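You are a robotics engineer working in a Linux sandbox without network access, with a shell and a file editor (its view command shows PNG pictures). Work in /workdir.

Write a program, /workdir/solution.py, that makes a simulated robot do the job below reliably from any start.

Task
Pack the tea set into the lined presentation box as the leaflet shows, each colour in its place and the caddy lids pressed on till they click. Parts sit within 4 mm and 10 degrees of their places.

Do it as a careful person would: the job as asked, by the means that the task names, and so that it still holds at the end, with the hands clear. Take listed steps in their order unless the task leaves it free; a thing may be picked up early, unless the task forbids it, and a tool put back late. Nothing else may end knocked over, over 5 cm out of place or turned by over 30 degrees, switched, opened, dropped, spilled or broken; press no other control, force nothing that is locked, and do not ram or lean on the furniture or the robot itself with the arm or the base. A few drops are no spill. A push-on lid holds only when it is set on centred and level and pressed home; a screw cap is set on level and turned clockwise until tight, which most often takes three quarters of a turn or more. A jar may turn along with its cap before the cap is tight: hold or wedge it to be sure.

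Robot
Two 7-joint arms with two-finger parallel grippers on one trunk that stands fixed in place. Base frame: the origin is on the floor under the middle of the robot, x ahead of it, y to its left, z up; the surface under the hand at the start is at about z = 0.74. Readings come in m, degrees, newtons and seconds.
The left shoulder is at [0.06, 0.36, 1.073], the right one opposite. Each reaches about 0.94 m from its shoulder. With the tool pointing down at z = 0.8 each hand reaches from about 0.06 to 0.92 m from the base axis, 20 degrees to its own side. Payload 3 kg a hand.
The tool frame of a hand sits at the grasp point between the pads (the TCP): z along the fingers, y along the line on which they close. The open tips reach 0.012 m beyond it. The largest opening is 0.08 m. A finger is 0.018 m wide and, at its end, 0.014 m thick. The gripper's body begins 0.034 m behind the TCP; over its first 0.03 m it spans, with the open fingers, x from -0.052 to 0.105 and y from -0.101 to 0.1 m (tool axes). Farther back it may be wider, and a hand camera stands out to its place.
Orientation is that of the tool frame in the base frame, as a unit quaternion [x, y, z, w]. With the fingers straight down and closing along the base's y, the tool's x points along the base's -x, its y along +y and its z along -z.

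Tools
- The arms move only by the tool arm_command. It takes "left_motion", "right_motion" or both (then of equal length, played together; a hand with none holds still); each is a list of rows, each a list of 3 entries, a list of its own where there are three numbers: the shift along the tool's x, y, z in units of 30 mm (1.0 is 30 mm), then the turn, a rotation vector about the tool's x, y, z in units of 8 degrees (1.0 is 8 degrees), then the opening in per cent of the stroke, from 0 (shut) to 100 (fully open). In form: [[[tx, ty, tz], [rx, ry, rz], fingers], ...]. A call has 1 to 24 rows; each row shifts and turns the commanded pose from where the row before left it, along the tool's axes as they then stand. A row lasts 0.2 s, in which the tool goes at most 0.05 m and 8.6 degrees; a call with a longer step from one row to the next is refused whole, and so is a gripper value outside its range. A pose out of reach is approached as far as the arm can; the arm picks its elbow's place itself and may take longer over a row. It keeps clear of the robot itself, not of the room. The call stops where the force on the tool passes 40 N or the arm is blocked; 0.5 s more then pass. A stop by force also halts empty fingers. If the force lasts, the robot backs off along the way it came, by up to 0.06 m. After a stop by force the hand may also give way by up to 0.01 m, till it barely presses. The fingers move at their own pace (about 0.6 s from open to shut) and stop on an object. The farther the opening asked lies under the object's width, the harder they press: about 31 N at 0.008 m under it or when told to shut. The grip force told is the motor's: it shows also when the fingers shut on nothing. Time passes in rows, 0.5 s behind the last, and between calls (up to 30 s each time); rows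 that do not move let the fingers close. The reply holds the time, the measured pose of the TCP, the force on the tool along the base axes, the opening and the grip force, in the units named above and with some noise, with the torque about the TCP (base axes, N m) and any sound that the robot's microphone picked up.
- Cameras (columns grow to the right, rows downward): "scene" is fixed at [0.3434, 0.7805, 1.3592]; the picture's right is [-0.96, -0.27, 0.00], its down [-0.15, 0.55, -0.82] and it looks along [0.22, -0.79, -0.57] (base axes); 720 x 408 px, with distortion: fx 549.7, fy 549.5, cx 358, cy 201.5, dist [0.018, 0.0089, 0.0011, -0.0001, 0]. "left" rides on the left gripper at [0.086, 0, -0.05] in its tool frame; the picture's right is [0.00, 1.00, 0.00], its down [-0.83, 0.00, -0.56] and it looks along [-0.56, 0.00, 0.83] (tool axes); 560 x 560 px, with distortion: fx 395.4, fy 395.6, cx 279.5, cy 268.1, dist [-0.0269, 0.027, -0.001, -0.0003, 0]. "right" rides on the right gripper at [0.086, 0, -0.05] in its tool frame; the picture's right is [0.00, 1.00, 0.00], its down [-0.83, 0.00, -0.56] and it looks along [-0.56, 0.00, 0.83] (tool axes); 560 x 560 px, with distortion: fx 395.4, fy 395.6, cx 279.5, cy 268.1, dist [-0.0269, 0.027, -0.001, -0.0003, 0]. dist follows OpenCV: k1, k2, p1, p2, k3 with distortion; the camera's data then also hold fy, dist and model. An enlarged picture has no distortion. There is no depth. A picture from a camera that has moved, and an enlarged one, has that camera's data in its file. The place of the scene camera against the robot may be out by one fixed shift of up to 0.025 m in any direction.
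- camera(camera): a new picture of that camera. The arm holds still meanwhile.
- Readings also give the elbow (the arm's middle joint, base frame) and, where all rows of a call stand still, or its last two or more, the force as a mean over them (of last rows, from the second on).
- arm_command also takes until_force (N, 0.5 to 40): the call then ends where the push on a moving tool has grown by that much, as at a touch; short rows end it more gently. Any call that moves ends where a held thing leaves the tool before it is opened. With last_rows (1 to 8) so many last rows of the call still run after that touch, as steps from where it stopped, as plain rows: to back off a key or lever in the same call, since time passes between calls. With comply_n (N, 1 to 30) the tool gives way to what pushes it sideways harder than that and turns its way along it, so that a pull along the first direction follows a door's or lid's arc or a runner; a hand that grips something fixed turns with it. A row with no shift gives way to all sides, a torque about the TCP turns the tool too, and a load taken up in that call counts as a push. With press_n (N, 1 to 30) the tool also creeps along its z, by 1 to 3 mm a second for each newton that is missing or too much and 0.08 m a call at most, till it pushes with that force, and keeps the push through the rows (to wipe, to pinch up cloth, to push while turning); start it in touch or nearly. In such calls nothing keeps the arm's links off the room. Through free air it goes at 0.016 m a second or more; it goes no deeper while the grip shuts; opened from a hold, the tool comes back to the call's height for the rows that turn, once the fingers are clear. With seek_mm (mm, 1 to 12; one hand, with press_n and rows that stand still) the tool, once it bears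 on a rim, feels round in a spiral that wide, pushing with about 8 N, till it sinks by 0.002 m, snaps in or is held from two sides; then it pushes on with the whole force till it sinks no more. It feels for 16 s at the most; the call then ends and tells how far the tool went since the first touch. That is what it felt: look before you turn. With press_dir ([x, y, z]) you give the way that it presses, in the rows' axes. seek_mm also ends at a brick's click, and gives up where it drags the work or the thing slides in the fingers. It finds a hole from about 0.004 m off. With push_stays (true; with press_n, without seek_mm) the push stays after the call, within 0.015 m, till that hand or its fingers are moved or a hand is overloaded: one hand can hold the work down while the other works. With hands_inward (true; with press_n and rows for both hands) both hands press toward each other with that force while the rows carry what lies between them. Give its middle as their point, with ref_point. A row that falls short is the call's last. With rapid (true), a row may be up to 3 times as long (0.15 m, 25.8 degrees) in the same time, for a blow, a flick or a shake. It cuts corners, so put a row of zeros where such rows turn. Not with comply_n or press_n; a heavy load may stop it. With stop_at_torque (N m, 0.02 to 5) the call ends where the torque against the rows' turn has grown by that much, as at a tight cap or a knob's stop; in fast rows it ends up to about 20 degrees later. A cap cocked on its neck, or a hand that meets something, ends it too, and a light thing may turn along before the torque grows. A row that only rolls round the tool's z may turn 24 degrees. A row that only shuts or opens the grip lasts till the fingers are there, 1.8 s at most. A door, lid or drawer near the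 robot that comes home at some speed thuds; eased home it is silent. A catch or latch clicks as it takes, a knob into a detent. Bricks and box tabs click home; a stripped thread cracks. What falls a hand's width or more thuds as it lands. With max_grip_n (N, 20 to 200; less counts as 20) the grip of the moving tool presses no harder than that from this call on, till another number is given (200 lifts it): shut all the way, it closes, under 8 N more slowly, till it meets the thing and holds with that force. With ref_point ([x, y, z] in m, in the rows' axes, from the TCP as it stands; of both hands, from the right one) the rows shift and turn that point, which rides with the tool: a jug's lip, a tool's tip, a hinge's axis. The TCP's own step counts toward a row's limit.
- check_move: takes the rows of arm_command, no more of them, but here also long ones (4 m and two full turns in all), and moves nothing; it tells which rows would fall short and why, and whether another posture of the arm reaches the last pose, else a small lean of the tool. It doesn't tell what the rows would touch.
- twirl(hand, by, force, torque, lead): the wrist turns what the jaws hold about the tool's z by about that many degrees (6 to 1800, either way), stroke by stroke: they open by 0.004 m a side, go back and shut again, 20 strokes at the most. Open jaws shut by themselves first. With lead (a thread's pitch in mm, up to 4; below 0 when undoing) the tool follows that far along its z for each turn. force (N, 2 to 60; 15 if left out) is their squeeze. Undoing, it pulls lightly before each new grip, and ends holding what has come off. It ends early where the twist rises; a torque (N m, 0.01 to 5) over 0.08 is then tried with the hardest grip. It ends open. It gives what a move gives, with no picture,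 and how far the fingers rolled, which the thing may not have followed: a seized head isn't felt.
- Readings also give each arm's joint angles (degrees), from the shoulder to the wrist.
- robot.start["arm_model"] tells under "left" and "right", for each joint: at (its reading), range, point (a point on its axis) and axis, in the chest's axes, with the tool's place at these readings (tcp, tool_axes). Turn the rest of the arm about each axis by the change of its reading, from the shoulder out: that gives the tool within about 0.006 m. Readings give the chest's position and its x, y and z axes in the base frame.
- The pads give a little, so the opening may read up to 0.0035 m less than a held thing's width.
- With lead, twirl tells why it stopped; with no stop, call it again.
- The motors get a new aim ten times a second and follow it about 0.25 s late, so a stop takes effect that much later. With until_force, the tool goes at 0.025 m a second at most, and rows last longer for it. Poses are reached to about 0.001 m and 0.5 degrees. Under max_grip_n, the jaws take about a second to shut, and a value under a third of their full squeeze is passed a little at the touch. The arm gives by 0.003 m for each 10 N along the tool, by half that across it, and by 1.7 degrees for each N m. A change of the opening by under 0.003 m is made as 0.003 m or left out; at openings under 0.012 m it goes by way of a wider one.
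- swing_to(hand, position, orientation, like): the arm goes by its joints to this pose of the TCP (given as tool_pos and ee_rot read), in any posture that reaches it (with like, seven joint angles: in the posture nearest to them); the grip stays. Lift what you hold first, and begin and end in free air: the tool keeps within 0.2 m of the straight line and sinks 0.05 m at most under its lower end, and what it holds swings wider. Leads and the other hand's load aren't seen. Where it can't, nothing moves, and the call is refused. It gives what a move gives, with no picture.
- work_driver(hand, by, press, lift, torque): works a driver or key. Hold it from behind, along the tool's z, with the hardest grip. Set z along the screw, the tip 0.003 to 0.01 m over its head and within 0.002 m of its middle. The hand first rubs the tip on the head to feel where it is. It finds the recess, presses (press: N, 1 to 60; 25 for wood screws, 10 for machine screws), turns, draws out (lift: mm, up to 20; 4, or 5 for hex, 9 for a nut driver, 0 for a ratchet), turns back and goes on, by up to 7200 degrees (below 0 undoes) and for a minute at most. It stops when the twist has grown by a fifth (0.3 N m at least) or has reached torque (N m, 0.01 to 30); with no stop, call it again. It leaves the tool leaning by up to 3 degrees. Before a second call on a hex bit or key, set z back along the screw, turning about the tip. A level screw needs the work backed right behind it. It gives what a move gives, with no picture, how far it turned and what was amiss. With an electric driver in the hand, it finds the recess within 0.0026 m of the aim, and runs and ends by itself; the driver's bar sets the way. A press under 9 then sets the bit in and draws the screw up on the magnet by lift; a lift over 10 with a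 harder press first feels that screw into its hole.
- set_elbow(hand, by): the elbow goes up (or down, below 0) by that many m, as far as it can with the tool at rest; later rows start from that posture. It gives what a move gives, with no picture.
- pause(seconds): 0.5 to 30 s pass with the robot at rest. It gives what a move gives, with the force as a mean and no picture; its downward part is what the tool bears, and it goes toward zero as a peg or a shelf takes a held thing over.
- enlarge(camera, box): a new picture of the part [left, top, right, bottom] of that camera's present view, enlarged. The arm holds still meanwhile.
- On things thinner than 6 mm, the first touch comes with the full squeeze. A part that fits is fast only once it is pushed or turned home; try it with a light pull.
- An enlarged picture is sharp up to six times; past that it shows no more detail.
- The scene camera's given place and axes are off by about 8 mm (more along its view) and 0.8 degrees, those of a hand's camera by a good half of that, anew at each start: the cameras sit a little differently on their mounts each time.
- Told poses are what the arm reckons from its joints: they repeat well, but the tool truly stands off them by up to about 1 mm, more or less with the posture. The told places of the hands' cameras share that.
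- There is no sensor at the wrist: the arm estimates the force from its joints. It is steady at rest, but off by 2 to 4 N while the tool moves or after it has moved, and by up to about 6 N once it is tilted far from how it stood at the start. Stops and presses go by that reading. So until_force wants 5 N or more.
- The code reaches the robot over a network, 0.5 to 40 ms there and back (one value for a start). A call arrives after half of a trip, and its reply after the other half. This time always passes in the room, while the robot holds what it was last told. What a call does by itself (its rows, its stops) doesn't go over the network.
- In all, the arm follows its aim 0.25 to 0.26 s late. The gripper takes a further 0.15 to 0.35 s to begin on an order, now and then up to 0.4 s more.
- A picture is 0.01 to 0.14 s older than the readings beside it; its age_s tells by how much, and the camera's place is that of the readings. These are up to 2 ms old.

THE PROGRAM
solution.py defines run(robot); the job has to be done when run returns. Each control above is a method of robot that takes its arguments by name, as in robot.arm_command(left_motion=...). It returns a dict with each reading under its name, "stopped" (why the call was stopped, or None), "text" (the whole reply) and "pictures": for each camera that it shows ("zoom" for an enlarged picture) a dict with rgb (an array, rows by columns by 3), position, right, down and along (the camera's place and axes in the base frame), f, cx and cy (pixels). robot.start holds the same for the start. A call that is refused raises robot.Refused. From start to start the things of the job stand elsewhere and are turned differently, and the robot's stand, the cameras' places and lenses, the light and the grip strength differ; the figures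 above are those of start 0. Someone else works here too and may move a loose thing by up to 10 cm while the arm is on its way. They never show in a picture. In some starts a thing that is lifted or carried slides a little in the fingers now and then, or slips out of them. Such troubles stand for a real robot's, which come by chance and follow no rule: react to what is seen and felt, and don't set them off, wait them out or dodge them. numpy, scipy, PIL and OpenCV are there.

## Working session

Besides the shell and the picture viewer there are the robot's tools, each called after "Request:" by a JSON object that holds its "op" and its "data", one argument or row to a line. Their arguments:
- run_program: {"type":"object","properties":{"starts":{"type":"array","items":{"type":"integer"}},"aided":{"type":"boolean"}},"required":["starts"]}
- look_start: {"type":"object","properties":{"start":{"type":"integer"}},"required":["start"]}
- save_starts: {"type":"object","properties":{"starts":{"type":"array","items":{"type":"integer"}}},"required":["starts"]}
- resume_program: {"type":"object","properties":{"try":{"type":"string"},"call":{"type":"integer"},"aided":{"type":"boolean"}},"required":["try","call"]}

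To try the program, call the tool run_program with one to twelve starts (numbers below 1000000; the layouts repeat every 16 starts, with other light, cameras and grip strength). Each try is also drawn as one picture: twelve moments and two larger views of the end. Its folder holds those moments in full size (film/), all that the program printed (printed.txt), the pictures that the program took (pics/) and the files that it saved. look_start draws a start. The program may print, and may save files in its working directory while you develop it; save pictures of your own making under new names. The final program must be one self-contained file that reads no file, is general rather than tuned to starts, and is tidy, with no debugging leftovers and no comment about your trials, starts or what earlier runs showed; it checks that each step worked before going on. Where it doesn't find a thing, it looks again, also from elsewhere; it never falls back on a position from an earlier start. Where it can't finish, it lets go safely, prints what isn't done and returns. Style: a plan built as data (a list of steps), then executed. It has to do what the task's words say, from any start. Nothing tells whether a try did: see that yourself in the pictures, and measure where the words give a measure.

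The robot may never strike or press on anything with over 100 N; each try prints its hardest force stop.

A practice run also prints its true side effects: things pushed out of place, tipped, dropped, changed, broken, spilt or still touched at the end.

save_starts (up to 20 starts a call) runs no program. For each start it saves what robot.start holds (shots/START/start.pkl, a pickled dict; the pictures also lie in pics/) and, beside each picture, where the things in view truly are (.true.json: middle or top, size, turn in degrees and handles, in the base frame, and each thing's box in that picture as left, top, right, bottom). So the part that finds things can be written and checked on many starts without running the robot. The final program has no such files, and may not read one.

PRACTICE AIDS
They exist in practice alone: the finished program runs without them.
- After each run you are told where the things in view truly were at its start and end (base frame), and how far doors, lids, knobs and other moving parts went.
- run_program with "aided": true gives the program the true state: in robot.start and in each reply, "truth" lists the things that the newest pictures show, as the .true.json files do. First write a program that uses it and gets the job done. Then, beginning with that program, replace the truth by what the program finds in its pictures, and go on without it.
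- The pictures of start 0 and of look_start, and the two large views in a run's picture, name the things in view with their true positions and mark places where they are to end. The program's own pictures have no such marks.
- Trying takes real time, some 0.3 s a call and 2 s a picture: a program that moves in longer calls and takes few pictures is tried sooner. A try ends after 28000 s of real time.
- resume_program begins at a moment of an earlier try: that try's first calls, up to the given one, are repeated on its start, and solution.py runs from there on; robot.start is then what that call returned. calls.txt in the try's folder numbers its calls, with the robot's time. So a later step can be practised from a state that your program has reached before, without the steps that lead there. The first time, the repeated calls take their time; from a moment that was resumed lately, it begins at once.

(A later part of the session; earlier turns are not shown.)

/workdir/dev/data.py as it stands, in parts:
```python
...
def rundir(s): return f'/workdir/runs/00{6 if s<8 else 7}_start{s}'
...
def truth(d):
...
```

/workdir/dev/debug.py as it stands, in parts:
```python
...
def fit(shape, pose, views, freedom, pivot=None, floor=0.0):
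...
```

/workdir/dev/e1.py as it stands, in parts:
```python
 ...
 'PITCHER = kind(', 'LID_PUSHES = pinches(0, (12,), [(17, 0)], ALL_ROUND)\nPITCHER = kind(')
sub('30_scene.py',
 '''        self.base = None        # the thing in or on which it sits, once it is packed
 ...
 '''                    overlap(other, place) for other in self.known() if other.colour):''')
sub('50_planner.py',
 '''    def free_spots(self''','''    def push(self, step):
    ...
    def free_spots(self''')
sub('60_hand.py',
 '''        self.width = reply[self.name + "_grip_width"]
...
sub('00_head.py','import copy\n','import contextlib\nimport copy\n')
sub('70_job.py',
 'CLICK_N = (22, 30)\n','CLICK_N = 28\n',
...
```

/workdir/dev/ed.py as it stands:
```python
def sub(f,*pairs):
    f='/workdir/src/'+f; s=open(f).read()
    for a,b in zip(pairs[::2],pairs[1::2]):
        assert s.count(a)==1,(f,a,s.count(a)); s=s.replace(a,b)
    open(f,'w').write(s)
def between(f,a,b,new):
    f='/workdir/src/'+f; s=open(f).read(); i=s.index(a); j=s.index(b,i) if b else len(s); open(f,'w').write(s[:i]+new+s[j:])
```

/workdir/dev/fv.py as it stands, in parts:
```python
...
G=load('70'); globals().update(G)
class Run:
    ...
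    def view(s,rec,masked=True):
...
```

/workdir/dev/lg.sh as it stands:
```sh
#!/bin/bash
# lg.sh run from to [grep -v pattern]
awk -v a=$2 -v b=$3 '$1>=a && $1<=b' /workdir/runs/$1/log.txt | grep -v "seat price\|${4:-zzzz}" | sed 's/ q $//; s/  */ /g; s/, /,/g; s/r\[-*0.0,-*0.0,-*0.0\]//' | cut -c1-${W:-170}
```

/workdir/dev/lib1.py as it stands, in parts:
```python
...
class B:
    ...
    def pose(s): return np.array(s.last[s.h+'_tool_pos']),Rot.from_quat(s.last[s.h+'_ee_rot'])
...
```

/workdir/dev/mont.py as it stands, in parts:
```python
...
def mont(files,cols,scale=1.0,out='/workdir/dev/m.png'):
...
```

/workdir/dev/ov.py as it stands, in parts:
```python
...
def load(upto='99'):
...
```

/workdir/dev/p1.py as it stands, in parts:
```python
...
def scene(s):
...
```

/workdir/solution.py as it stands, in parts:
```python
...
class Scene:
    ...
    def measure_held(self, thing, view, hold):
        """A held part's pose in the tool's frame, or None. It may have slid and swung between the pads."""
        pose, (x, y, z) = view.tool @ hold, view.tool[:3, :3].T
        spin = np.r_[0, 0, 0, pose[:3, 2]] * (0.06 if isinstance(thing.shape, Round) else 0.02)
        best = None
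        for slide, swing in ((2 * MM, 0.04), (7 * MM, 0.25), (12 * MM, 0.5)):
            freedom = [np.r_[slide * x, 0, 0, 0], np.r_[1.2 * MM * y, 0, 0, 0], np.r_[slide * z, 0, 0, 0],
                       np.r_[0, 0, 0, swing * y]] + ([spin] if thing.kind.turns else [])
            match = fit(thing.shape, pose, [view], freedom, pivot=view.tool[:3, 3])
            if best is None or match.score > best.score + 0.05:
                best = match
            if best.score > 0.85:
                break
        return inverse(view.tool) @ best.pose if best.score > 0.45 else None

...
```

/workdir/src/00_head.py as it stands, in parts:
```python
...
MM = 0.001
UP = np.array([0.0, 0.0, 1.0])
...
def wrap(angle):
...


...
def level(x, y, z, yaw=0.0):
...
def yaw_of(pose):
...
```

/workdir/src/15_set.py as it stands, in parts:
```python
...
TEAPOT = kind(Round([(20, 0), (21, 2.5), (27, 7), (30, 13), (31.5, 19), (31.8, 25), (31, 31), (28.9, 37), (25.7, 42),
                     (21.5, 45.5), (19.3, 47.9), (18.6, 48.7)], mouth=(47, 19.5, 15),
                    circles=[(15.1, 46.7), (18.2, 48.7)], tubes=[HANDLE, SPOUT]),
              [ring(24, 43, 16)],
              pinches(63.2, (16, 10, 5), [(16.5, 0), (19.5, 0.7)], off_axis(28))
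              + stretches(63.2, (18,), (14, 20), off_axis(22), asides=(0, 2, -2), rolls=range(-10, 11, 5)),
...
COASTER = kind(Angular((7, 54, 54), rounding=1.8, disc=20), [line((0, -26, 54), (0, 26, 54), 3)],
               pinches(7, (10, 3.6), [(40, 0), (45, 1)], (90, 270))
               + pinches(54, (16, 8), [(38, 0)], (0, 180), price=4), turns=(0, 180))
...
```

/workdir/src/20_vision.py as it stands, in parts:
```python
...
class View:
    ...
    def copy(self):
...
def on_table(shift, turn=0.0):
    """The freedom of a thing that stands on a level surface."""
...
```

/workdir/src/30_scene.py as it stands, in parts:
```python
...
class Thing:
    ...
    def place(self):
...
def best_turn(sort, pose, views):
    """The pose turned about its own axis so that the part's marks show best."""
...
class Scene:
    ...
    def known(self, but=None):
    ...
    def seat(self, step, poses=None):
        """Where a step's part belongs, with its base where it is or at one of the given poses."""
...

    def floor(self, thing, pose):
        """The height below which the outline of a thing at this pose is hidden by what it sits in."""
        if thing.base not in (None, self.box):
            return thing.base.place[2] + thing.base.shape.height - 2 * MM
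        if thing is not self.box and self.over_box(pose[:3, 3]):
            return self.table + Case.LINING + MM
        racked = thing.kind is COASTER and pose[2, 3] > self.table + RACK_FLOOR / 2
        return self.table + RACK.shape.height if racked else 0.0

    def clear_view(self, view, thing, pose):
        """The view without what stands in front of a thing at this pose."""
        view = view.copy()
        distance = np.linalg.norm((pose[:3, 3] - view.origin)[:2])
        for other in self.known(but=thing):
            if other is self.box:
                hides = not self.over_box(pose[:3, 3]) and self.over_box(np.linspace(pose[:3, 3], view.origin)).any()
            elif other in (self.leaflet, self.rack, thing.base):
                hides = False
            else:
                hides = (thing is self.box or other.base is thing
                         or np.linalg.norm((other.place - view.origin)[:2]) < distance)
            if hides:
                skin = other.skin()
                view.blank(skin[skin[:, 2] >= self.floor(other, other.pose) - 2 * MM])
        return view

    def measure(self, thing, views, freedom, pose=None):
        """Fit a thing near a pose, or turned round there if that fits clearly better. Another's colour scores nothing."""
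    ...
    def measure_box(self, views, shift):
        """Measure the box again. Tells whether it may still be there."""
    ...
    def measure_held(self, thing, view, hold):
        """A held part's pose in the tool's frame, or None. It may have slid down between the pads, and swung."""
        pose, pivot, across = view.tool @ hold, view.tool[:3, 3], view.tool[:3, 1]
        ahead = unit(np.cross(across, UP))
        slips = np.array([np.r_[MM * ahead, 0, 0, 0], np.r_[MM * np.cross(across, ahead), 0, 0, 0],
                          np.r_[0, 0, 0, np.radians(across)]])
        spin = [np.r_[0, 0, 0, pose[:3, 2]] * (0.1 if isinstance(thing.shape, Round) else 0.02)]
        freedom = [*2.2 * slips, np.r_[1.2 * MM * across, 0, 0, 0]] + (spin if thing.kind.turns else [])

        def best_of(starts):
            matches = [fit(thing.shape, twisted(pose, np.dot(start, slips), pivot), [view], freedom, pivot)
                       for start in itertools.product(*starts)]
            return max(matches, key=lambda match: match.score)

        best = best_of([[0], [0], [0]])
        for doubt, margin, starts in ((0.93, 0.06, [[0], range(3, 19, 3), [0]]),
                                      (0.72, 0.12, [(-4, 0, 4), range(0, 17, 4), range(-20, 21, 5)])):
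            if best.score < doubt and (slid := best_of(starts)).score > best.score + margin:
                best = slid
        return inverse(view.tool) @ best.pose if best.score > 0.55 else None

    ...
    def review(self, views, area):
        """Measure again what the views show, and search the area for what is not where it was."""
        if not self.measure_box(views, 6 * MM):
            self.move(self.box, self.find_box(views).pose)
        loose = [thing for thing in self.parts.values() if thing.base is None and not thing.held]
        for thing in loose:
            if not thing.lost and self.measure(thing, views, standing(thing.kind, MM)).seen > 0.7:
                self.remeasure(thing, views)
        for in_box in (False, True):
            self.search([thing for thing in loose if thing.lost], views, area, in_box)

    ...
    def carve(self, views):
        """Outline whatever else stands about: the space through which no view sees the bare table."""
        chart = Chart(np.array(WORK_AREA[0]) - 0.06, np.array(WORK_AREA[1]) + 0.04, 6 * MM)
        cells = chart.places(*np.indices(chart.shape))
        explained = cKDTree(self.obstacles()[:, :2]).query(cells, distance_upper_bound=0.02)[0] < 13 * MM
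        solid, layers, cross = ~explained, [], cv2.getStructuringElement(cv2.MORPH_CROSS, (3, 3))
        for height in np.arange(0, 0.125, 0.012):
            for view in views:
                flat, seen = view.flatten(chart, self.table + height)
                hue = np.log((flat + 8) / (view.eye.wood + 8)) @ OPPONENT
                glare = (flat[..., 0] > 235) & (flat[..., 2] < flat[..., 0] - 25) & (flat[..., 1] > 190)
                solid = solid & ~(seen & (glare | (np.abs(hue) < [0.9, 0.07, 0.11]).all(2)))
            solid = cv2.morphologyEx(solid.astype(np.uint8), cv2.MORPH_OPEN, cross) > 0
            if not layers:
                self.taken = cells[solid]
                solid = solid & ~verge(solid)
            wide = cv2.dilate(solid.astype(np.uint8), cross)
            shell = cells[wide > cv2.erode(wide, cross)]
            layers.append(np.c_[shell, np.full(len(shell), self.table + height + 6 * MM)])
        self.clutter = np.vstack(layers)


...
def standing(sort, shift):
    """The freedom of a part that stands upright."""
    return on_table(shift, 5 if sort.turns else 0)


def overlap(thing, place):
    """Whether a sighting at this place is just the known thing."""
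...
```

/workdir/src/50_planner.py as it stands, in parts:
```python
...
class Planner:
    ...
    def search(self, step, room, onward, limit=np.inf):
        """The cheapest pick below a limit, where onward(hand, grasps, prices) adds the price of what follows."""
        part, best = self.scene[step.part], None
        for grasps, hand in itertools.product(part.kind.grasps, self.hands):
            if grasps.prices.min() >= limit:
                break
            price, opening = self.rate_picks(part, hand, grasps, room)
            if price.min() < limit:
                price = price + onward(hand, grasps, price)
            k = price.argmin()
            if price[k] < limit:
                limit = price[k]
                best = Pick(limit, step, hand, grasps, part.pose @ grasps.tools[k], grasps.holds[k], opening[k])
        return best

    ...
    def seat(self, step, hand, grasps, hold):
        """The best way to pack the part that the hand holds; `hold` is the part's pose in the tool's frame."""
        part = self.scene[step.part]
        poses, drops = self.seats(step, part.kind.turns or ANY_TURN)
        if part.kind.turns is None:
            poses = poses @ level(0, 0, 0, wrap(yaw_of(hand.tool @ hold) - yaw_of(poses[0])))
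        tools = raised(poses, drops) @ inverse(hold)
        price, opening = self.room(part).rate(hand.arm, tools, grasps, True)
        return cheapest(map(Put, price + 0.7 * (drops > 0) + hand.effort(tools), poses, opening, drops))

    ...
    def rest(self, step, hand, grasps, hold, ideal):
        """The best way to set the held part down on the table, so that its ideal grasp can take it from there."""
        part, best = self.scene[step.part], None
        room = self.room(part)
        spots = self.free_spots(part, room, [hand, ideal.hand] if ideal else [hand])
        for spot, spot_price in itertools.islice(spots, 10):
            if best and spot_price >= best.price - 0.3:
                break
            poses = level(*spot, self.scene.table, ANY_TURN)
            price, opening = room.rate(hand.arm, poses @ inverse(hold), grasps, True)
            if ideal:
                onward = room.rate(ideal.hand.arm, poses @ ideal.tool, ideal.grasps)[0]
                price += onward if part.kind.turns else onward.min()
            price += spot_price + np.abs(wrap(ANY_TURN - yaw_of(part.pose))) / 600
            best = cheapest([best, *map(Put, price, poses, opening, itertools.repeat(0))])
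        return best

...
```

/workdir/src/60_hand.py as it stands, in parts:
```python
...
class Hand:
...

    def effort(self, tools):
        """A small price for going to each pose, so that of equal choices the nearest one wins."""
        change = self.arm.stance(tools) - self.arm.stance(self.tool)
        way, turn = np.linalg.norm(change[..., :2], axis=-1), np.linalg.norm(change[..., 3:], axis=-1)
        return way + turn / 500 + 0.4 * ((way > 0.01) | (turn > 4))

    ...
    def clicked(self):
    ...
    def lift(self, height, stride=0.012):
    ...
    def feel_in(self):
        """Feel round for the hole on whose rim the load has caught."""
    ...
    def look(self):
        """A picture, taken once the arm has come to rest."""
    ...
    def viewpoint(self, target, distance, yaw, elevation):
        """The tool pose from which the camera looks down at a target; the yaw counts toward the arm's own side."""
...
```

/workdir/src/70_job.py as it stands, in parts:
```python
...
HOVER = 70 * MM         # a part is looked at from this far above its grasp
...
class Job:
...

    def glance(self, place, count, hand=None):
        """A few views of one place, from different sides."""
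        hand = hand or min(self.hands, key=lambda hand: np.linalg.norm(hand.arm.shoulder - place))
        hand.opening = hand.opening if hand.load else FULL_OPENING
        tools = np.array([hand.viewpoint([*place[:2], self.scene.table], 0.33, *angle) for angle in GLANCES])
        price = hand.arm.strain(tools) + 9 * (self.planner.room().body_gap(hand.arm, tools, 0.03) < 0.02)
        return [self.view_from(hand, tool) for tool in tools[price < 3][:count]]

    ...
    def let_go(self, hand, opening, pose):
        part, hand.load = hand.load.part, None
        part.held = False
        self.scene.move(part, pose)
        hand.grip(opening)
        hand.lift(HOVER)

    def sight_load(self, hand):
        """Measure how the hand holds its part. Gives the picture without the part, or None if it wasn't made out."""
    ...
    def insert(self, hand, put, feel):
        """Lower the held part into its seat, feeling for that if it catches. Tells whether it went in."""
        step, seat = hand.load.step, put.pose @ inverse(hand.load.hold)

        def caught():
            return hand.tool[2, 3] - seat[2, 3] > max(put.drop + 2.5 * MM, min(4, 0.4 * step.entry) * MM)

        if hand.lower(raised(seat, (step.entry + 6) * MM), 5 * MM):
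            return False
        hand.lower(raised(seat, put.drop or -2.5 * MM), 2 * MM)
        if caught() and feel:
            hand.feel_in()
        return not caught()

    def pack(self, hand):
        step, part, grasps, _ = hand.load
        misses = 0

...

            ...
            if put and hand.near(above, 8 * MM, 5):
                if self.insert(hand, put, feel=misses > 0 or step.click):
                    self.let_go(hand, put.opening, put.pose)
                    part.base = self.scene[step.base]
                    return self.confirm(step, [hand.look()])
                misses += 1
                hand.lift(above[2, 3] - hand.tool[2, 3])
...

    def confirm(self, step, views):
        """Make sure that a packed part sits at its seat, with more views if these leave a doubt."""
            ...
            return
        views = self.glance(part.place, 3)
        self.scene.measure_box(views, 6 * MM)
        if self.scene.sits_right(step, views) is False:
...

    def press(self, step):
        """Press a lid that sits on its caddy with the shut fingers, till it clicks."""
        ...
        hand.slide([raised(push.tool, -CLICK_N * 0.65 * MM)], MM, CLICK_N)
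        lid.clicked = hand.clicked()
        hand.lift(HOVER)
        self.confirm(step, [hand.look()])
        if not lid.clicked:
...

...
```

View /workdir/dev/a.png

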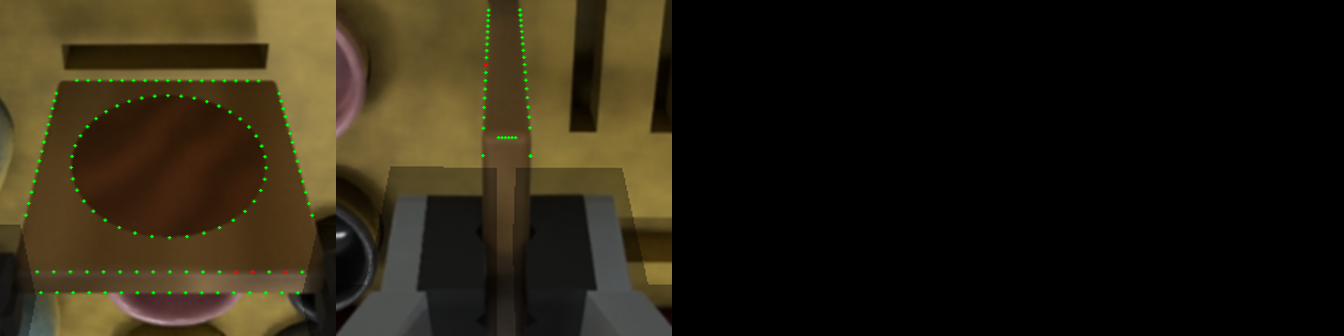

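```bash
cd /workdir/dev; export OMP_NUM_THREADS=1 OPENBLAS_NUM_THREADS=1
python3 - <<'E'
import pickle
L=pickle.load(open('/workdir/runs/016_start17/rec.pkl','rb'))
print([k for k in L[289][2]]); print(L[289][2]['left_tool_pos'],L[288][2]['left_tool_pos'],L[289][2]['right_tool_pos'],L[288][2]['right_tool_pos'])
for i,e in enumerate(L):
    if e[2].get('heard'): print(i,e[0],list(e[1]),e[2]['heard'])
E
W=130 ./lg.sh 016_start17 150 166 "fit \|seat"; cat t9.py | head -30
```

```text
['stopped', 'text', 'taken', 'pictures']
 150 300.1 r move n31 z 340.1 err [0.3,0.0,0.1] 0.2deg w 79.9 F [0.3,0.4,-0.4] q [-11.0,-39.0,-7.0,153.0,-5.0,66.0,-14.0]
 151 304.4 l move n19 z 92.1 err [-0.8,-0.3,1.6] 0.2deg w 64.5 F [-1.2,2.3,-2.6] q [30.0,55.0,27.0,76.0,-26.0,55.0,62.0]
 152 304.4 final red lid left direct price 0.6 [0.542,-0.201,0.76] [0.0,-0.0,0.0] open 64.2 0.1s
 153 307.0 l feel n10 z 46.6 err [0.3,-0.9,0.1] 0.1deg w 64.5 F [0.8,-0.3,-1.6]
 154 309.5 l feel n10 z 20.7 err [0.4,0.3,0.2] 0.2deg w 64.5 F [-0.6,0.9,-3.2]
 155 311.1 l move n1 z 20.5 err [-0.1,0.0,-0.2] 0.0deg w 44.0 F [-0.6,0.9,-3.3]
 156 312.6 l move n5 z 50.8 err [0.0,0.2,0.3] 0.0deg w 44.0 F [-1.2,-0.2,-2.8]
 157 316.5 l move n17 z 108.6 err [-0.4,-0.2,0.1] 0.5deg w 44.0 F [1.1,0.0,0.7] q [-4.0,49.0,24.0,83.0,-23.0,53.0,28.0]
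 159 318.3 l feel n6 z 87.0 err [-0.2,-0.0,-0.0] 0.2deg w 44.0 F [-1.3,0.3,-1.1]
 160 320.4 l feel n8 z 75.5 err [1.0,-0.2,3.0] 0.2deg w 44.0 F [-0.1,-1.8,3.6]
 161 321.9 TEXT heard: snap
 161 321.9 l move n1 z 75.5 err [-0.1,0.0,0.0] 0.0deg w 58.1 F [0.6,-1.8,-1.6]
 162 324.0 l move n8 z 143.0 err [-0.8,0.4,-2.5] 0.0deg w 58.1 F [-0.6,0.4,-1.2]
 164 325.7 l move n3 z 114.1 err [0.0,0.3,-0.0] 0.3deg w 0.0 F [-0.2,-1.6,-0.2]
 165 327.4 l feel n6 z 87.9 err [0.4,-0.2,-0.2] 0.3deg w 0.0 F [1.4,-0.3,-0.9]
 166 331.7 l feel n23 STOP z 85.4 err [1.0,-0.3,19.5] 0.2deg w 0.0 F [1.8,0.7,2.1]
from ov import *; from mont import mont; from data import *
import time
G=load('30'); globals().update(G)
NM={'tasting cup':CUP,'little teapot':TEAPOT,'little teapot lid':POT_LID,'sharing pitcher':PITCHER,'tea strainer':STRAINER,'sample caddy':CADDY,'cup coaster':COASTER,'bamboo tea scoop':SCOOP}
for s in map(int,sys.argv[1:]):
    P=pics(rundir(s)); eyes={h:Eye() for h in('left','right')}; V=[mkview(G,h,p,l,eyes[h]) for i,(h,p,l) in enumerate(P) if 1<=i<=6 or 11<=i<=16]
    t0=time.time(); S=Scene(); S.take_stock(V); dt=time.time()-t0; msg=[]
    for t in truth(rundir(s)):
        if t['name'] in NM:
            k=NM[t['name']]; c=[x for x in S.parts.values() if x.kind is k and not x.lost]
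            if not c: msg.append('MISSING '+t['name']); continue
            cen=lambda x:apply(x.pose,np.array([-.007*(k is TEAPOT),0,0]))[:2]
            x=min(c,key=lambda x:np.hypot(*(cen(x)-t['centre'][:2]))); d=np.hypot(*(cen(x)-t['centre'][:2]))*1e3
            dy=wrap((yaw_of(x.pose)-t['yaw'])*len(k.turns))/len(k.turns) if k.turns else 0
            if d>2 or abs(dy)>3: msg.append('%s %.1fmm %.0fdeg'%(x.name,d,dy))
    print(s,round(dt,1),'table',S.table,'lost',[x.name for x in [S.leaflet,*S.parts.values()] if x.lost],'leaf',S.leaflet.place[:2].round(3),len(S.clutter),msg)
    pickle.dump(({x.name:x.pose for x in S.known()},S.clutter,S.taken),open('scene%d.pkl'%s,'wb'))
    from mosaic import mosaic
    im=mosaic(s); px=lambda P:np.c_[(0.5-P[:,1])/.002,(1.02-P[:,0])/.002].astype(int)
    for u,z in zip(px(S.clutter),S.clutter[:,2]):
        if z>.775: cv2.circle(im,tuple(u),1,(int(255-(z-.74)*2000),0,int((z-.74)*2000)),-1)
    for x in S.parts.values():
        if not x.lost:
            u=px(apply(x.pose,np.array([[0,0,0],[.03,0,0]]))); cv2.putText(im,x.name[:3]+x.name.split()[-1][:2],tuple(u[0]),0,.4,(255,255,255)); 
            if x.kind.turns: cv2.line(im,tuple(u[0]),tuple(u[1]),(0,0,255))
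    cv2.imwrite('m%d.png'%s,im)Traceback (most recent call last):
  File "<stdin>", line 3, in <module>
KeyError: 'left_tool_pos'
```

```bash
cd /workdir/dev; export OMP_NUM_THREADS=1 OPENBLAS_NUM_THREADS=1
python3 - <<'E'
from ed import *
# coasters stay off the bare table; sticky choice at the seat
sub('50_planner.py',
'''        part, best = self.scene[step.part], None
        room = self.room(part)
        spots =''','''        part, best = self.scene[step.part], None
        if part.kind is COASTER:
            return None
        room = self.room(part)
        spots =''',
'''        """The best way to set the held part down on the table, so that its ideal grasp can take it from there."""''',
'''        """The best way to stand the held part on the table, for its ideal grasp to take it. A coaster would topple."""''',
"+ hand.effort(tools), poses, opening, drops))","+ hand.effort(tools, stay=2.5), poses, opening, drops))")
sub('60_hand.py',
'''    def effort(self, tools):''','''    def effort(self, tools, stay=0.4):''',
"+ 0.4 * ((way > 0.01) | (turn > 4))","+ stay * ((way > 0.01) | (turn > 4))")
# geometric support
sub('30_scene.py',
'''    def floor(self, thing, pose):
        """The height below which the outline of a thing at this pose is hidden by what it sits in."""
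        if thing.base not in (None, self.box):
            return thing.base.place[2] + thing.base.shape.height - 2 * MM
''','''    def vessel(self, thing, pose):
        """The part on which a thing at this pose sits, if there is one."""
        return next((other for other in self.known(but=thing) if other.colour and overlap(other, pose[:3, 3])
                     and other.place[2] < pose[2, 3] - other.shape.height / 2), None)

    def floor(self, thing, pose):
        """The height below which the outline of a thing at this pose is hidden by what it sits in."""
        if vessel := self.vessel(thing, pose):
            return vessel.place[2] + vessel.shape.height - 2 * MM
''',
'''        view = view.copy()
        distance''','''        view, vessel = view.copy(), self.vessel(thing, pose)
        distance''',
"other in (self.leaflet, self.rack, thing.base)","other in (self.leaflet, self.rack, vessel)",
'''                hides = (thing is self.box or other.base is thing
''','''                hides = (thing is self.box or overlap(other, pose[:3, 3])
''',
'''        for thing in loose:
            if not thing.lost and self.measure(thing, views, standing(thing.kind, MM)).seen > 0.7:
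''','''        for thing in loose:
            if thing.pose is not None and self.measure(thing, views, standing(thing.kind, MM)).seen > 0.7:
''',
'''    return on_table(shift, 5 if sort.turns else 0)''','''    return on_table(shift, (15 if isinstance(sort.shape, Round) else 5) if sort.turns else 0)''')
sub('70_job.py',
'''    def glance(self, place, count, hand=None):''','''    def glance(self, place, count, hand=None, distance=0.33):''',
"hand.viewpoint([*place[:2], self.scene.table], 0.33, *angle)","hand.viewpoint(place, distance, *angle)",
'''        views = self.glance(part.place, 3)
        self.scene.measure_box(views, 6 * MM)''','''        views = self.glance(part.place + part.shape.height / 2 * UP, 3, distance=0.19)
        self.scene.measure_box(views, 6 * MM)''',
'''        def caught():
            return hand.tool[2, 3] - seat[2, 3] > max(put.drop + 2.5 * MM, min(4, 0.4 * step.entry) * MM)

''','''        def caught(share):
            return hand.tool[2, 3] - seat[2, 3] > max(put.drop + 2.5 * MM, share * step.entry * MM)

''',
'''        if caught() and feel:
            hand.feel_in()
        return not caught()''','''        if caught(0.3) and feel:
            hand.feel_in()
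        return not caught(0.6 if feel else 0.3)''',
'''                if self.insert(hand, put, feel=misses > 0 or step.click):
                    self.let_go(hand, put.opening, put.pose)
                    part.base = self.scene[step.base]
                    return self.confirm(step, [hand.look()])
''','''                hand.heard = ""
                if self.insert(hand, put, feel=misses > 0 or step.click):
                    self.let_go(hand, put.opening, put.pose)
                    part.base, part.clicked = self.scene[step.base], hand.clicked()
                    self.confirm(step, [hand.look()])
                    return self.press(step) if step.click else None
''',
"        lid.clicked = hand.clicked()\n        hand.lift(HOVER)\n","        hand.lift(HOVER)\n        lid.clicked = lid.clicked or hand.clicked()\n")
E
cat > y1.py <<'E'
"""yaw of standing parts: refit recorded single fits from perturbed yaws"""
from fv import *
import collections
rng=np.random.default_rng(0); rows=collections.defaultdict(list)
for run in sys.argv[1:]:
    R=Run(run); seen=set()
    for f in R.fits:
        if f['pivot'] is not None or f['name'] not in('TEAPOT','POT_LID','PITCHER') or len(f['views'])!=1 or f['seen']<.3: continue
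        rec=f['views'][0]
        if (rec[1],f['name']) in seen: continue
        seen.add((rec[1],f['name'])); v=R.view(rec); k=G[f['name']]
        out=[]
        for dy in (-11,0,11):
            m=fit(k.shape,f['out']@level(0,0,0,dy),[v],standing(k,4*MM),floor=f['floor']); out.append((wrap(yaw_of(m.pose)-yaw_of(f['out'])),m.score))
        out=np.array(out); bt=wrap(yaw_of(best_turn(k,f['out'],[v]))-yaw_of(f['out']))
        if np.abs(out[:,0]).max()>3 or abs(bt)>5: print(run[-2:],rec[1],f['name'],'old %.2f'%f['score'],'yaws',out[:,0].round(0),'scores',out[:,1].round(2),'marks',round(bt))
        rows[f['name']].append(1)
print({k:len(v) for k,v in rows.items()})
E
python3 y1.py 016_start16 016_start17 016_start18 016_start20 016_start21 016_start22 | sed 's/  */ /g'
```

```text
16 46 TEAPOT old 0.77 yaws [-0. -0. -0.] scores [0.77 0.77 0.77] marks 9
16 59 TEAPOT old 0.82 yaws [-0. 0. 0.] scores [0.82 0.82 0.82] marks 9
17 63 TEAPOT old 0.76 yaws [0. 0. 0.] scores [0.76 0.76 0.76] marks -171
17 105 POT_LID old 0.78 yaws [-3. -0. 0.] scores [0.77 0.78 0.78] marks 0
17 512 POT_LID old 0.40 yaws [-16. -5. 8.] scores [0.41 0.4 0.38] marks -87
17 551 POT_LID old 0.48 yaws [-5. -3. 14.] scores [0.48 0.48 0.46] marks -153
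17 553 POT_LID old 0.47 yaws [-4. -0. 3.] scores [0.45 0.48 0.47] marks -36
17 591 POT_LID old 0.34 yaws [-7. -2. 16.] scores [0.41 0.45 0.42] marks 78
17 631 POT_LID old 0.49 yaws [-4. -2. 18.] scores [0.51 0.5 0.49] marks -156
17 633 POT_LID old 0.53 yaws [-20. -2. 3.] scores [0.35 0.32 0.42] marks -39
17 674 POT_LID old 0.38 yaws [-7. -5. 19.] scores [0.46 0.38 0.38] marks 141
17 676 POT_LID old 0.32 yaws [-17. -16. 4.] scores [0.45 0.42 0.4 ] marks -159
18 46 TEAPOT old 0.77 yaws [-0. 0. 12.] scores [0.77 0.77 0.7 ] marks 0
18 60 TEAPOT old 0.45 yaws [-5. -5. -5.] scores [0.81 0.81 0.81] marks -180
18 62 TEAPOT old 0.67 yaws [-3. -2. 9.] scores [0.67 0.67 0.66] marks 171
18 82 TEAPOT old 0.54 yaws [-8. 12. 12.] scores [0.55 0.57 0.58] marks 6
18 112 PITCHER old 0.97 yaws [-10. 0. 11.] scores [0.97 0.97 0.97] marks 144
18 126 TEAPOT old 0.80 yaws [0. 0. 0.] scores [0.8 0.8 0.8] marks 9
20 56 PITCHER old 0.95 yaws [-6. -1. 11.] scores [0.94 0.94 0.93] marks 3
20 70 PITCHER old 0.93 yaws [-7. -0. 6.] scores [0.91 0.93 0.91] marks 0
20 82 PITCHER old 0.98 yaws [-10. 0. 7.] scores [0.94 0.97 0.95] marks 0
20 114 POT_LID old 0.96 yaws [-7. -0. 15.] scores [0.88 0.96 0.8 ] marks 0
21 45 TEAPOT old 0.81 yaws [-0. -0. 0.] scores [0.82 0.82 0.82] marks -15
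22 31 PITCHER old 0.85 yaws [-8. 3. 12.] scores [0.84 0.85 0.85] marks 3
22 42 PITCHER old 0.93 yaws [-1. -1. 10.] scores [0.94 0.94 0.91] marks 0
22 66 PITCHER old 0.93 yaws [-0. 0. 14.] scores [0.93 0.93 0.84] marks 0
22 350 TEAPOT old 0.80 yaws [-0. -0. 0.] scores [0.8 0.81 0.8 ] marks 6
22 355 POT_LID old 0.67 yaws [-3. 0. 25.] scores [0.65 0.67 0.75] marks 27
22 399 POT_LID old 0.40 yaws [-5. -3. -2.] scores [0.51 0.5 0.48] marks -84
{'PITCHER': 17, 'TEAPOT': 25, 'POT_LID': 23}
```

```bash
cd /workdir/dev; export OMP_NUM_THREADS=1 OPENBLAS_NUM_THREADS=1; ls ../runs/016_start16 | head -20; cat data.py; ls ../shots | tr '\n' ' '; python3 - <<'E'
from data import *
print([ (t['name'],t['centre'],t['yaw']) for t in truth(rundir(0))][:30])
E
```

```text
calls.txt
film
film.png
fits.pkl
log.txt
pics
printed.txt
rec.pkl
solution.py
import glob,json,cv2,pickle,numpy as np
def rundir(s): return f'/workdir/runs/00{6 if s<8 else 7}_start{s}'
def pics(d):
    """[(hand, picture dict with rgb, last readings)] of a recorded run"""
    log=pickle.load(open(d+'/rec.pkl','rb')); out=[]; last=log[0][2]
    files=sorted(f for f in glob.glob(d+'/pics/*.png') if not f.split('/')[-1].startswith('000'))
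    k=0
    for name,kw,r in log[1:]:
        if 'left_tool_pos' in r: last=r
        if r.get('pictures'):
            for c,p in r['pictures'].items():
                p=dict(p); p['rgb']=cv2.imread(files[k])[...,::-1].copy(); k+=1
                out.append((kw.get('camera',c),p,last))
    return out
def truth(d):
    log=pickle.load(open(d+'/rec.pkl','rb')); T={}
    for n,kw,r in log:
        for t in r.get('truth') or []: T[(t['name'],tuple(t['centre']))]=t
    return list(T.values())
0 1 10 11 12 13 14 15 2 3 4 5 6 7 8 9 [('lined presentation box', [0.685, 0.054, 0.759], -89.0), ('tasting cup', [0.455, 0.055, 0.754], -105.0), ('tasting cup', [0.586, 0.304, 0.754], 178.0), ('tasting cup', [0.669, 0.342, 0.754], 99.0), ('tasting cup', [0.427, 0.256, 0.754], 124.0), ('tasting cup', [0.764, 0.277, 0.754], 84.0), ('tasting cup', [0.528, -0.057, 0.754], 176.0), ('little teapot', [0.863, 0.344, 0.765], -167.0), ('little teapot lid', [0.846, 0.232, 0.754], 108.0), ('sharing pitcher', [0.844, 0.125, 0.764], -174.0), ('tea strainer', [0.85, 0.01, 0.75], 90.0), ('sample caddy', [0.477, -0.299, 0.765], -88.0), ('sample caddy', [0.553, -0.298, 0.765], 145.0), ('cup coaster', [0.75, -0.175, 0.772], -80.0), ('cup coaster', [0.755, -0.199, 0.772], -80.0), ('cup coaster', [0.759, -0.224, 0.772], -80.0)]
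```

```bash
cd /workdir/dev; export OMP_NUM_THREADS=1 OPENBLAS_NUM_THREADS=1
cat > y2.py <<'E'
"""yaw of loose parts at the hover view against the truth"""
from fv import *; from data import *
NM={'TEAPOT':'little teapot','POT_LID':'little teapot lid','PITCHER':'sharing pitcher'}
for run in sys.argv[1:]:
    R=Run(run); seen=set(); T={t['name']:t for t in truth(rundir(int(run.split('start')[1])%16))}
    for f in R.fits:
        if f['pivot'] is not None or f['name'] not in NM or len(f['views'])!=1 or f['seen']<.3: continue
        rec=f['views'][0]; t=T.get(NM[f['name']])
        if (rec[1],f['name']) in seen or not t or np.hypot(*(f['out'][:2,3]-t['centre'][:2]))>.012: continue
        seen.add((rec[1],f['name'])); v=R.view(rec); k=G[f['name']]
        print(run[-2:],rec[1],f['name'],'before %.0f edges %.0f marks %.0f'%tuple(wrap(yaw_of(p)-t['yaw']) for p in (f['pose'],f['out'],best_turn(k,f['out'],[v]))),'score %.2f'%f['score'])
E
python3 y2.py 016_start16 016_start17 016_start18 016_start20 016_start21 016_start22 014_start19 015_start28 013_start12| sort -k3,3 -s
```

```text
16 32 PITCHER before -1 edges -0 marks -0 score 0.92
17 31 PITCHER before 1 edges 0 marks 0 score 0.90
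18 33 PITCHER before -0 edges -0 marks -0 score 0.94
20 56 PITCHER before 1 edges 0 marks 3 score 0.95
21 31 PITCHER before -0 edges -0 marks -0 score 0.93
22 31 PITCHER before 0 edges 0 marks 3 score 0.85
19 29 PITCHER before -0 edges -1 marks 2 score 0.90
16 63 POT_LID before 5 edges 2 marks 2 score 0.92
17 94 POT_LID before -0 edges -1 marks -1 score 0.90
18 120 POT_LID before -2 edges 0 marks 0 score 0.94
20 102 POT_LID before -4 edges 1 marks 1 score 0.96
21 74 POT_LID before -2 edges -2 marks -2 score 0.84
22 77 POT_LID before 1 edges -0 marks -0 score 0.94
19 46 POT_LID before 3 edges 2 marks -1 score 0.94
19 84 POT_LID before 2 edges 1 marks -2 score 0.86
16 46 TEAPOT before -0 edges -0 marks 9 score 0.77
17 46 TEAPOT before 0 edges -0 marks -3 score 0.81
18 46 TEAPOT before -1 edges -0 marks -0 score 0.77
20 43 TEAPOT before 0 edges -1 marks -4 score 0.75
21 45 TEAPOT before 0 edges 0 marks -15 score 0.81
22 44 TEAPOT before 1 edges -0 marks -3 score 0.77
19 44 TEAPOT before -0 edges -3 marks 123 score 0.16Traceback (most recent call last):
  File "/workdir/dev/y2.py", line 5, in <module>
    R=Run(run); seen=set(); T={t['name']:t for t in truth(rundir(int(run.split('start')[1])%16))}
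  File "/workdir/dev/fv.py", line 6, in __init__
    s.d=d if d.startswith('/') else '/workdir/runs/'+d; s.log=pickle.load(open(s.d+'/rec.pkl','rb')); s.fits=pickle.load(open(s.d+'/fits.pkl','rb'))
                                                                          ~~~~^^^^^^^^^^^^^^^^^^^^^
FileNotFoundError: [Errno 2] No such file or directory: '/workdir/runs/013_start12/rec.pkl'
```

```bash
cd /workdir/dev; export OMP_NUM_THREADS=1 OPENBLAS_NUM_THREADS=1
python3 - <<'E'
from ed import *
sub('30_scene.py',"    return on_table(shift, (15 if isinstance(sort.shape, Round) else 5) if sort.turns else 0)","    return on_table(shift, 15 if sort is TEAPOT else 5 if sort.turns else 0)",
"(0.1 if isinstance(thing.shape, Round) else 0.02)","(0.06 if isinstance(thing.shape, Round) else 0.02)",
"np.arange(0, 0.125, 0.012)","np.arange(0, 0.2, 0.012)")
E
sed -i 's/(int(255-(z-.74)\*2000),0,int((z-.74)\*2000))/((255,0,0) if z<.80 else (0,255,0) if z<.86 else (0,255,255) if z<.91 else (0,0,255))/' t9.py
(python3 t9.py 0 1 2 3 4 5 6 7 > /tmp/a.txt & python3 t9.py 8 9 10 11 12 13 14 15 > /tmp/b.txt; wait); cat /tmp/a.txt /tmp/b.txt | cut -c1-150; cat p1.py; python3 -c "
import cv2; from mont import mont
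mont([cv2.resize(cv2.imread('m%d.png'%s),None,fx=.75,fy=.75,interpolation=cv2.INTER_AREA) for s in (0,2,3,6,9,13)],3,1,'a.png')"
```

```text
0 19.0 table 0.74 lost [] leaf [0.892 0.05 ] 8194 ['pot lid 0.8mm 4deg']
1 16.6 table 0.74 lost [] leaf [0.892 0.05 ] 7943 []
2 17.2 table 0.74 lost [] leaf [0.892 0.05 ] 7751 ['pot lid 1.5mm -4deg', 'pitcher 2.0mm 167deg']
3 16.2 table 0.74 lost [] leaf [ 0.892 -0.051] 8023 []
4 17.4 table 0.74 lost [] leaf [0.902 0.05 ] 8112 []
5 18.0 table 0.74 lost [] leaf [ 0.844 -0.011] 11123 []
6 17.2 table 0.74 lost [] leaf [ 0.893 -0.05 ] 8718 []
7 16.1 table 0.74 lost [] leaf [ 0.848 -0.12 ] 9394 ['pot lid 1.8mm -4deg', 'red caddy 2.3mm 0deg', 'coaster 3 2.1mm -0deg']
8 18.8 table 0.74 lost [] leaf [ 0.848 -0.015] 9299 []
9 17.2 table 0.74 lost [] leaf [0.848 0.112] 9155 ['pink cup 2.4mm 0deg', 'teapot 2.3mm -0deg']
10 16.9 table 0.74 lost [] leaf [0.842 0.   ] 9259 []
11 19.4 table 0.74 lost [] leaf [ 0.892 -0.051] 7959 ['pot lid 0.8mm 7deg']
12 16.5 table 0.74 lost [] leaf [ 0.851 -0.001] 9244 []
13 18.4 table 0.74 lost [] leaf [0.842 0.001] 9277 []
14 19.9 table 0.74 lost [] leaf [ 0.841 -0.049] 8922 ['pot lid 1.5mm -3deg']
15 18.2 table 0.74 lost [] leaf [ 0.841 -0.049] 9740 ['pot lid 1.5mm 5deg']
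"""offline planner test on the surveyed scenes"""
from ov import *
import time
G=load('50'); globals().update(G)
class FH:
    def __init__(s,n): s.name=n; sg=1 if n=='left' else -1; s.arm=Arm((0.06,0.36*sg,1.073)); s.park=pose_of(np.array([.36,.48*sg,1.08,0,0,0])); s.tool=s.park; s.hold=None
    def effort(s,tools):
        d=s.arm.stance(tools)-s.arm.stance(s.tool); return np.abs(d[...,3])/500+np.linalg.norm(d[...,:2],axis=-1)
def scene(s):
    poses,cl,tk=pickle.load(open('scene%d.pkl'%s,'rb')); S=Scene(); S.clutter=cl; S.taken=tk
    for t in [S.box,S.leaflet,S.rack,*S.parts.values()]: S.move(t,poses[t.name])
    S.table=S.box.place[2]; return S
def simulate(S,verbose=True):
    H=[FH('left'),FH('right')]; P=Planner(S,H); out=[]; worst=0; n=0
    for stage in range(1,7):
        for it in range(16):
            todo=[st for st in PLAN if st.stage==stage and S[st.part].base is None and (st.base=='box' or S[st.base].base is not None)]
            if not todo: break
            t0=time.time(); pk=(P.early(stage) if stage<5 else None) or P.choose(todo); dt=time.time()-t0
            if not pk: out.append('  FAIL %s'%[t.part for t in todo]); worst=99; break
            h=pk.hand; part=S[pk.step.part]; note=''
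            for o in H:
                if o is not h: o.tool=o.park
            try: r=P.room().route(h.arm,h.tool,raised(pk.tool,.07),finger_boxes(pk.opening),False)
            except Trouble: note+=' NOROUTE1'
            h.tool=pk.tool; hold=pk.hold
            put=P.seat(pk.step,h,pk.grasps,hold) if pk.direct else P.rest(pk.step,h,pk.grasps,hold,P.ideal(pk.step))
            if not put: out.append('  NOPUT %s'%part.name); worst=99; break
            tool=raised(put.pose,put.drop)@inverse(hold); L=apply(hold,part.shape.skin)
            try: r=P.room(part).route(h.arm,h.tool,raised(tool,.05),[*finger_boxes(pk.grasps.width),np.array([L.min(0),L.max(0)])],True); note+=' z%.0f'%((r[2][2]-S.table)*1e3)
            except Trouble: note+=' NOROUTE2'
            a,b=h.arm.stance(pk.tool),h.arm.stance(tool); n+=1
            if verbose>1 or not pk.direct or pk.price>5 or 'NO' in note: out.append('  %-11s %s %s %.1f(put %.1f) pick %s h%.0f o%.0f%s | put %s o%.0f d%.0f%s %.1fs'%(part.name,h.name[0],'seat ' if pk.direct else 'RELAY',pk.price,put.price,a[3:].round().astype(int),-hold[:3,3]@hold[:3,2]*1e3,(pk.opening-pk.grasps.width)*1e3,' rough'*pk.grasps.rough,np.r_[b[:2]*1e3,b[3]].round().astype(int),(put.opening-pk.grasps.width)*1e3,put.drop*1e3,note,dt))
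            worst=max(worst,pk.price); h.tool=raised(tool,.07); S.move(part,put.pose)
            if pk.direct: part.base=S[pk.step.base]
    return out,worst,n
if __name__=='__main__':
    for s in map(int,sys.argv[2:]):
        t=time.time(); out,w,n=simulate(scene(s),int(sys.argv[1])); print('layout',s,'moves',n,'worst %.1f'%w,'%.0fs'%(time.time()-t)); print('\n'.join(out),flush=True)
```

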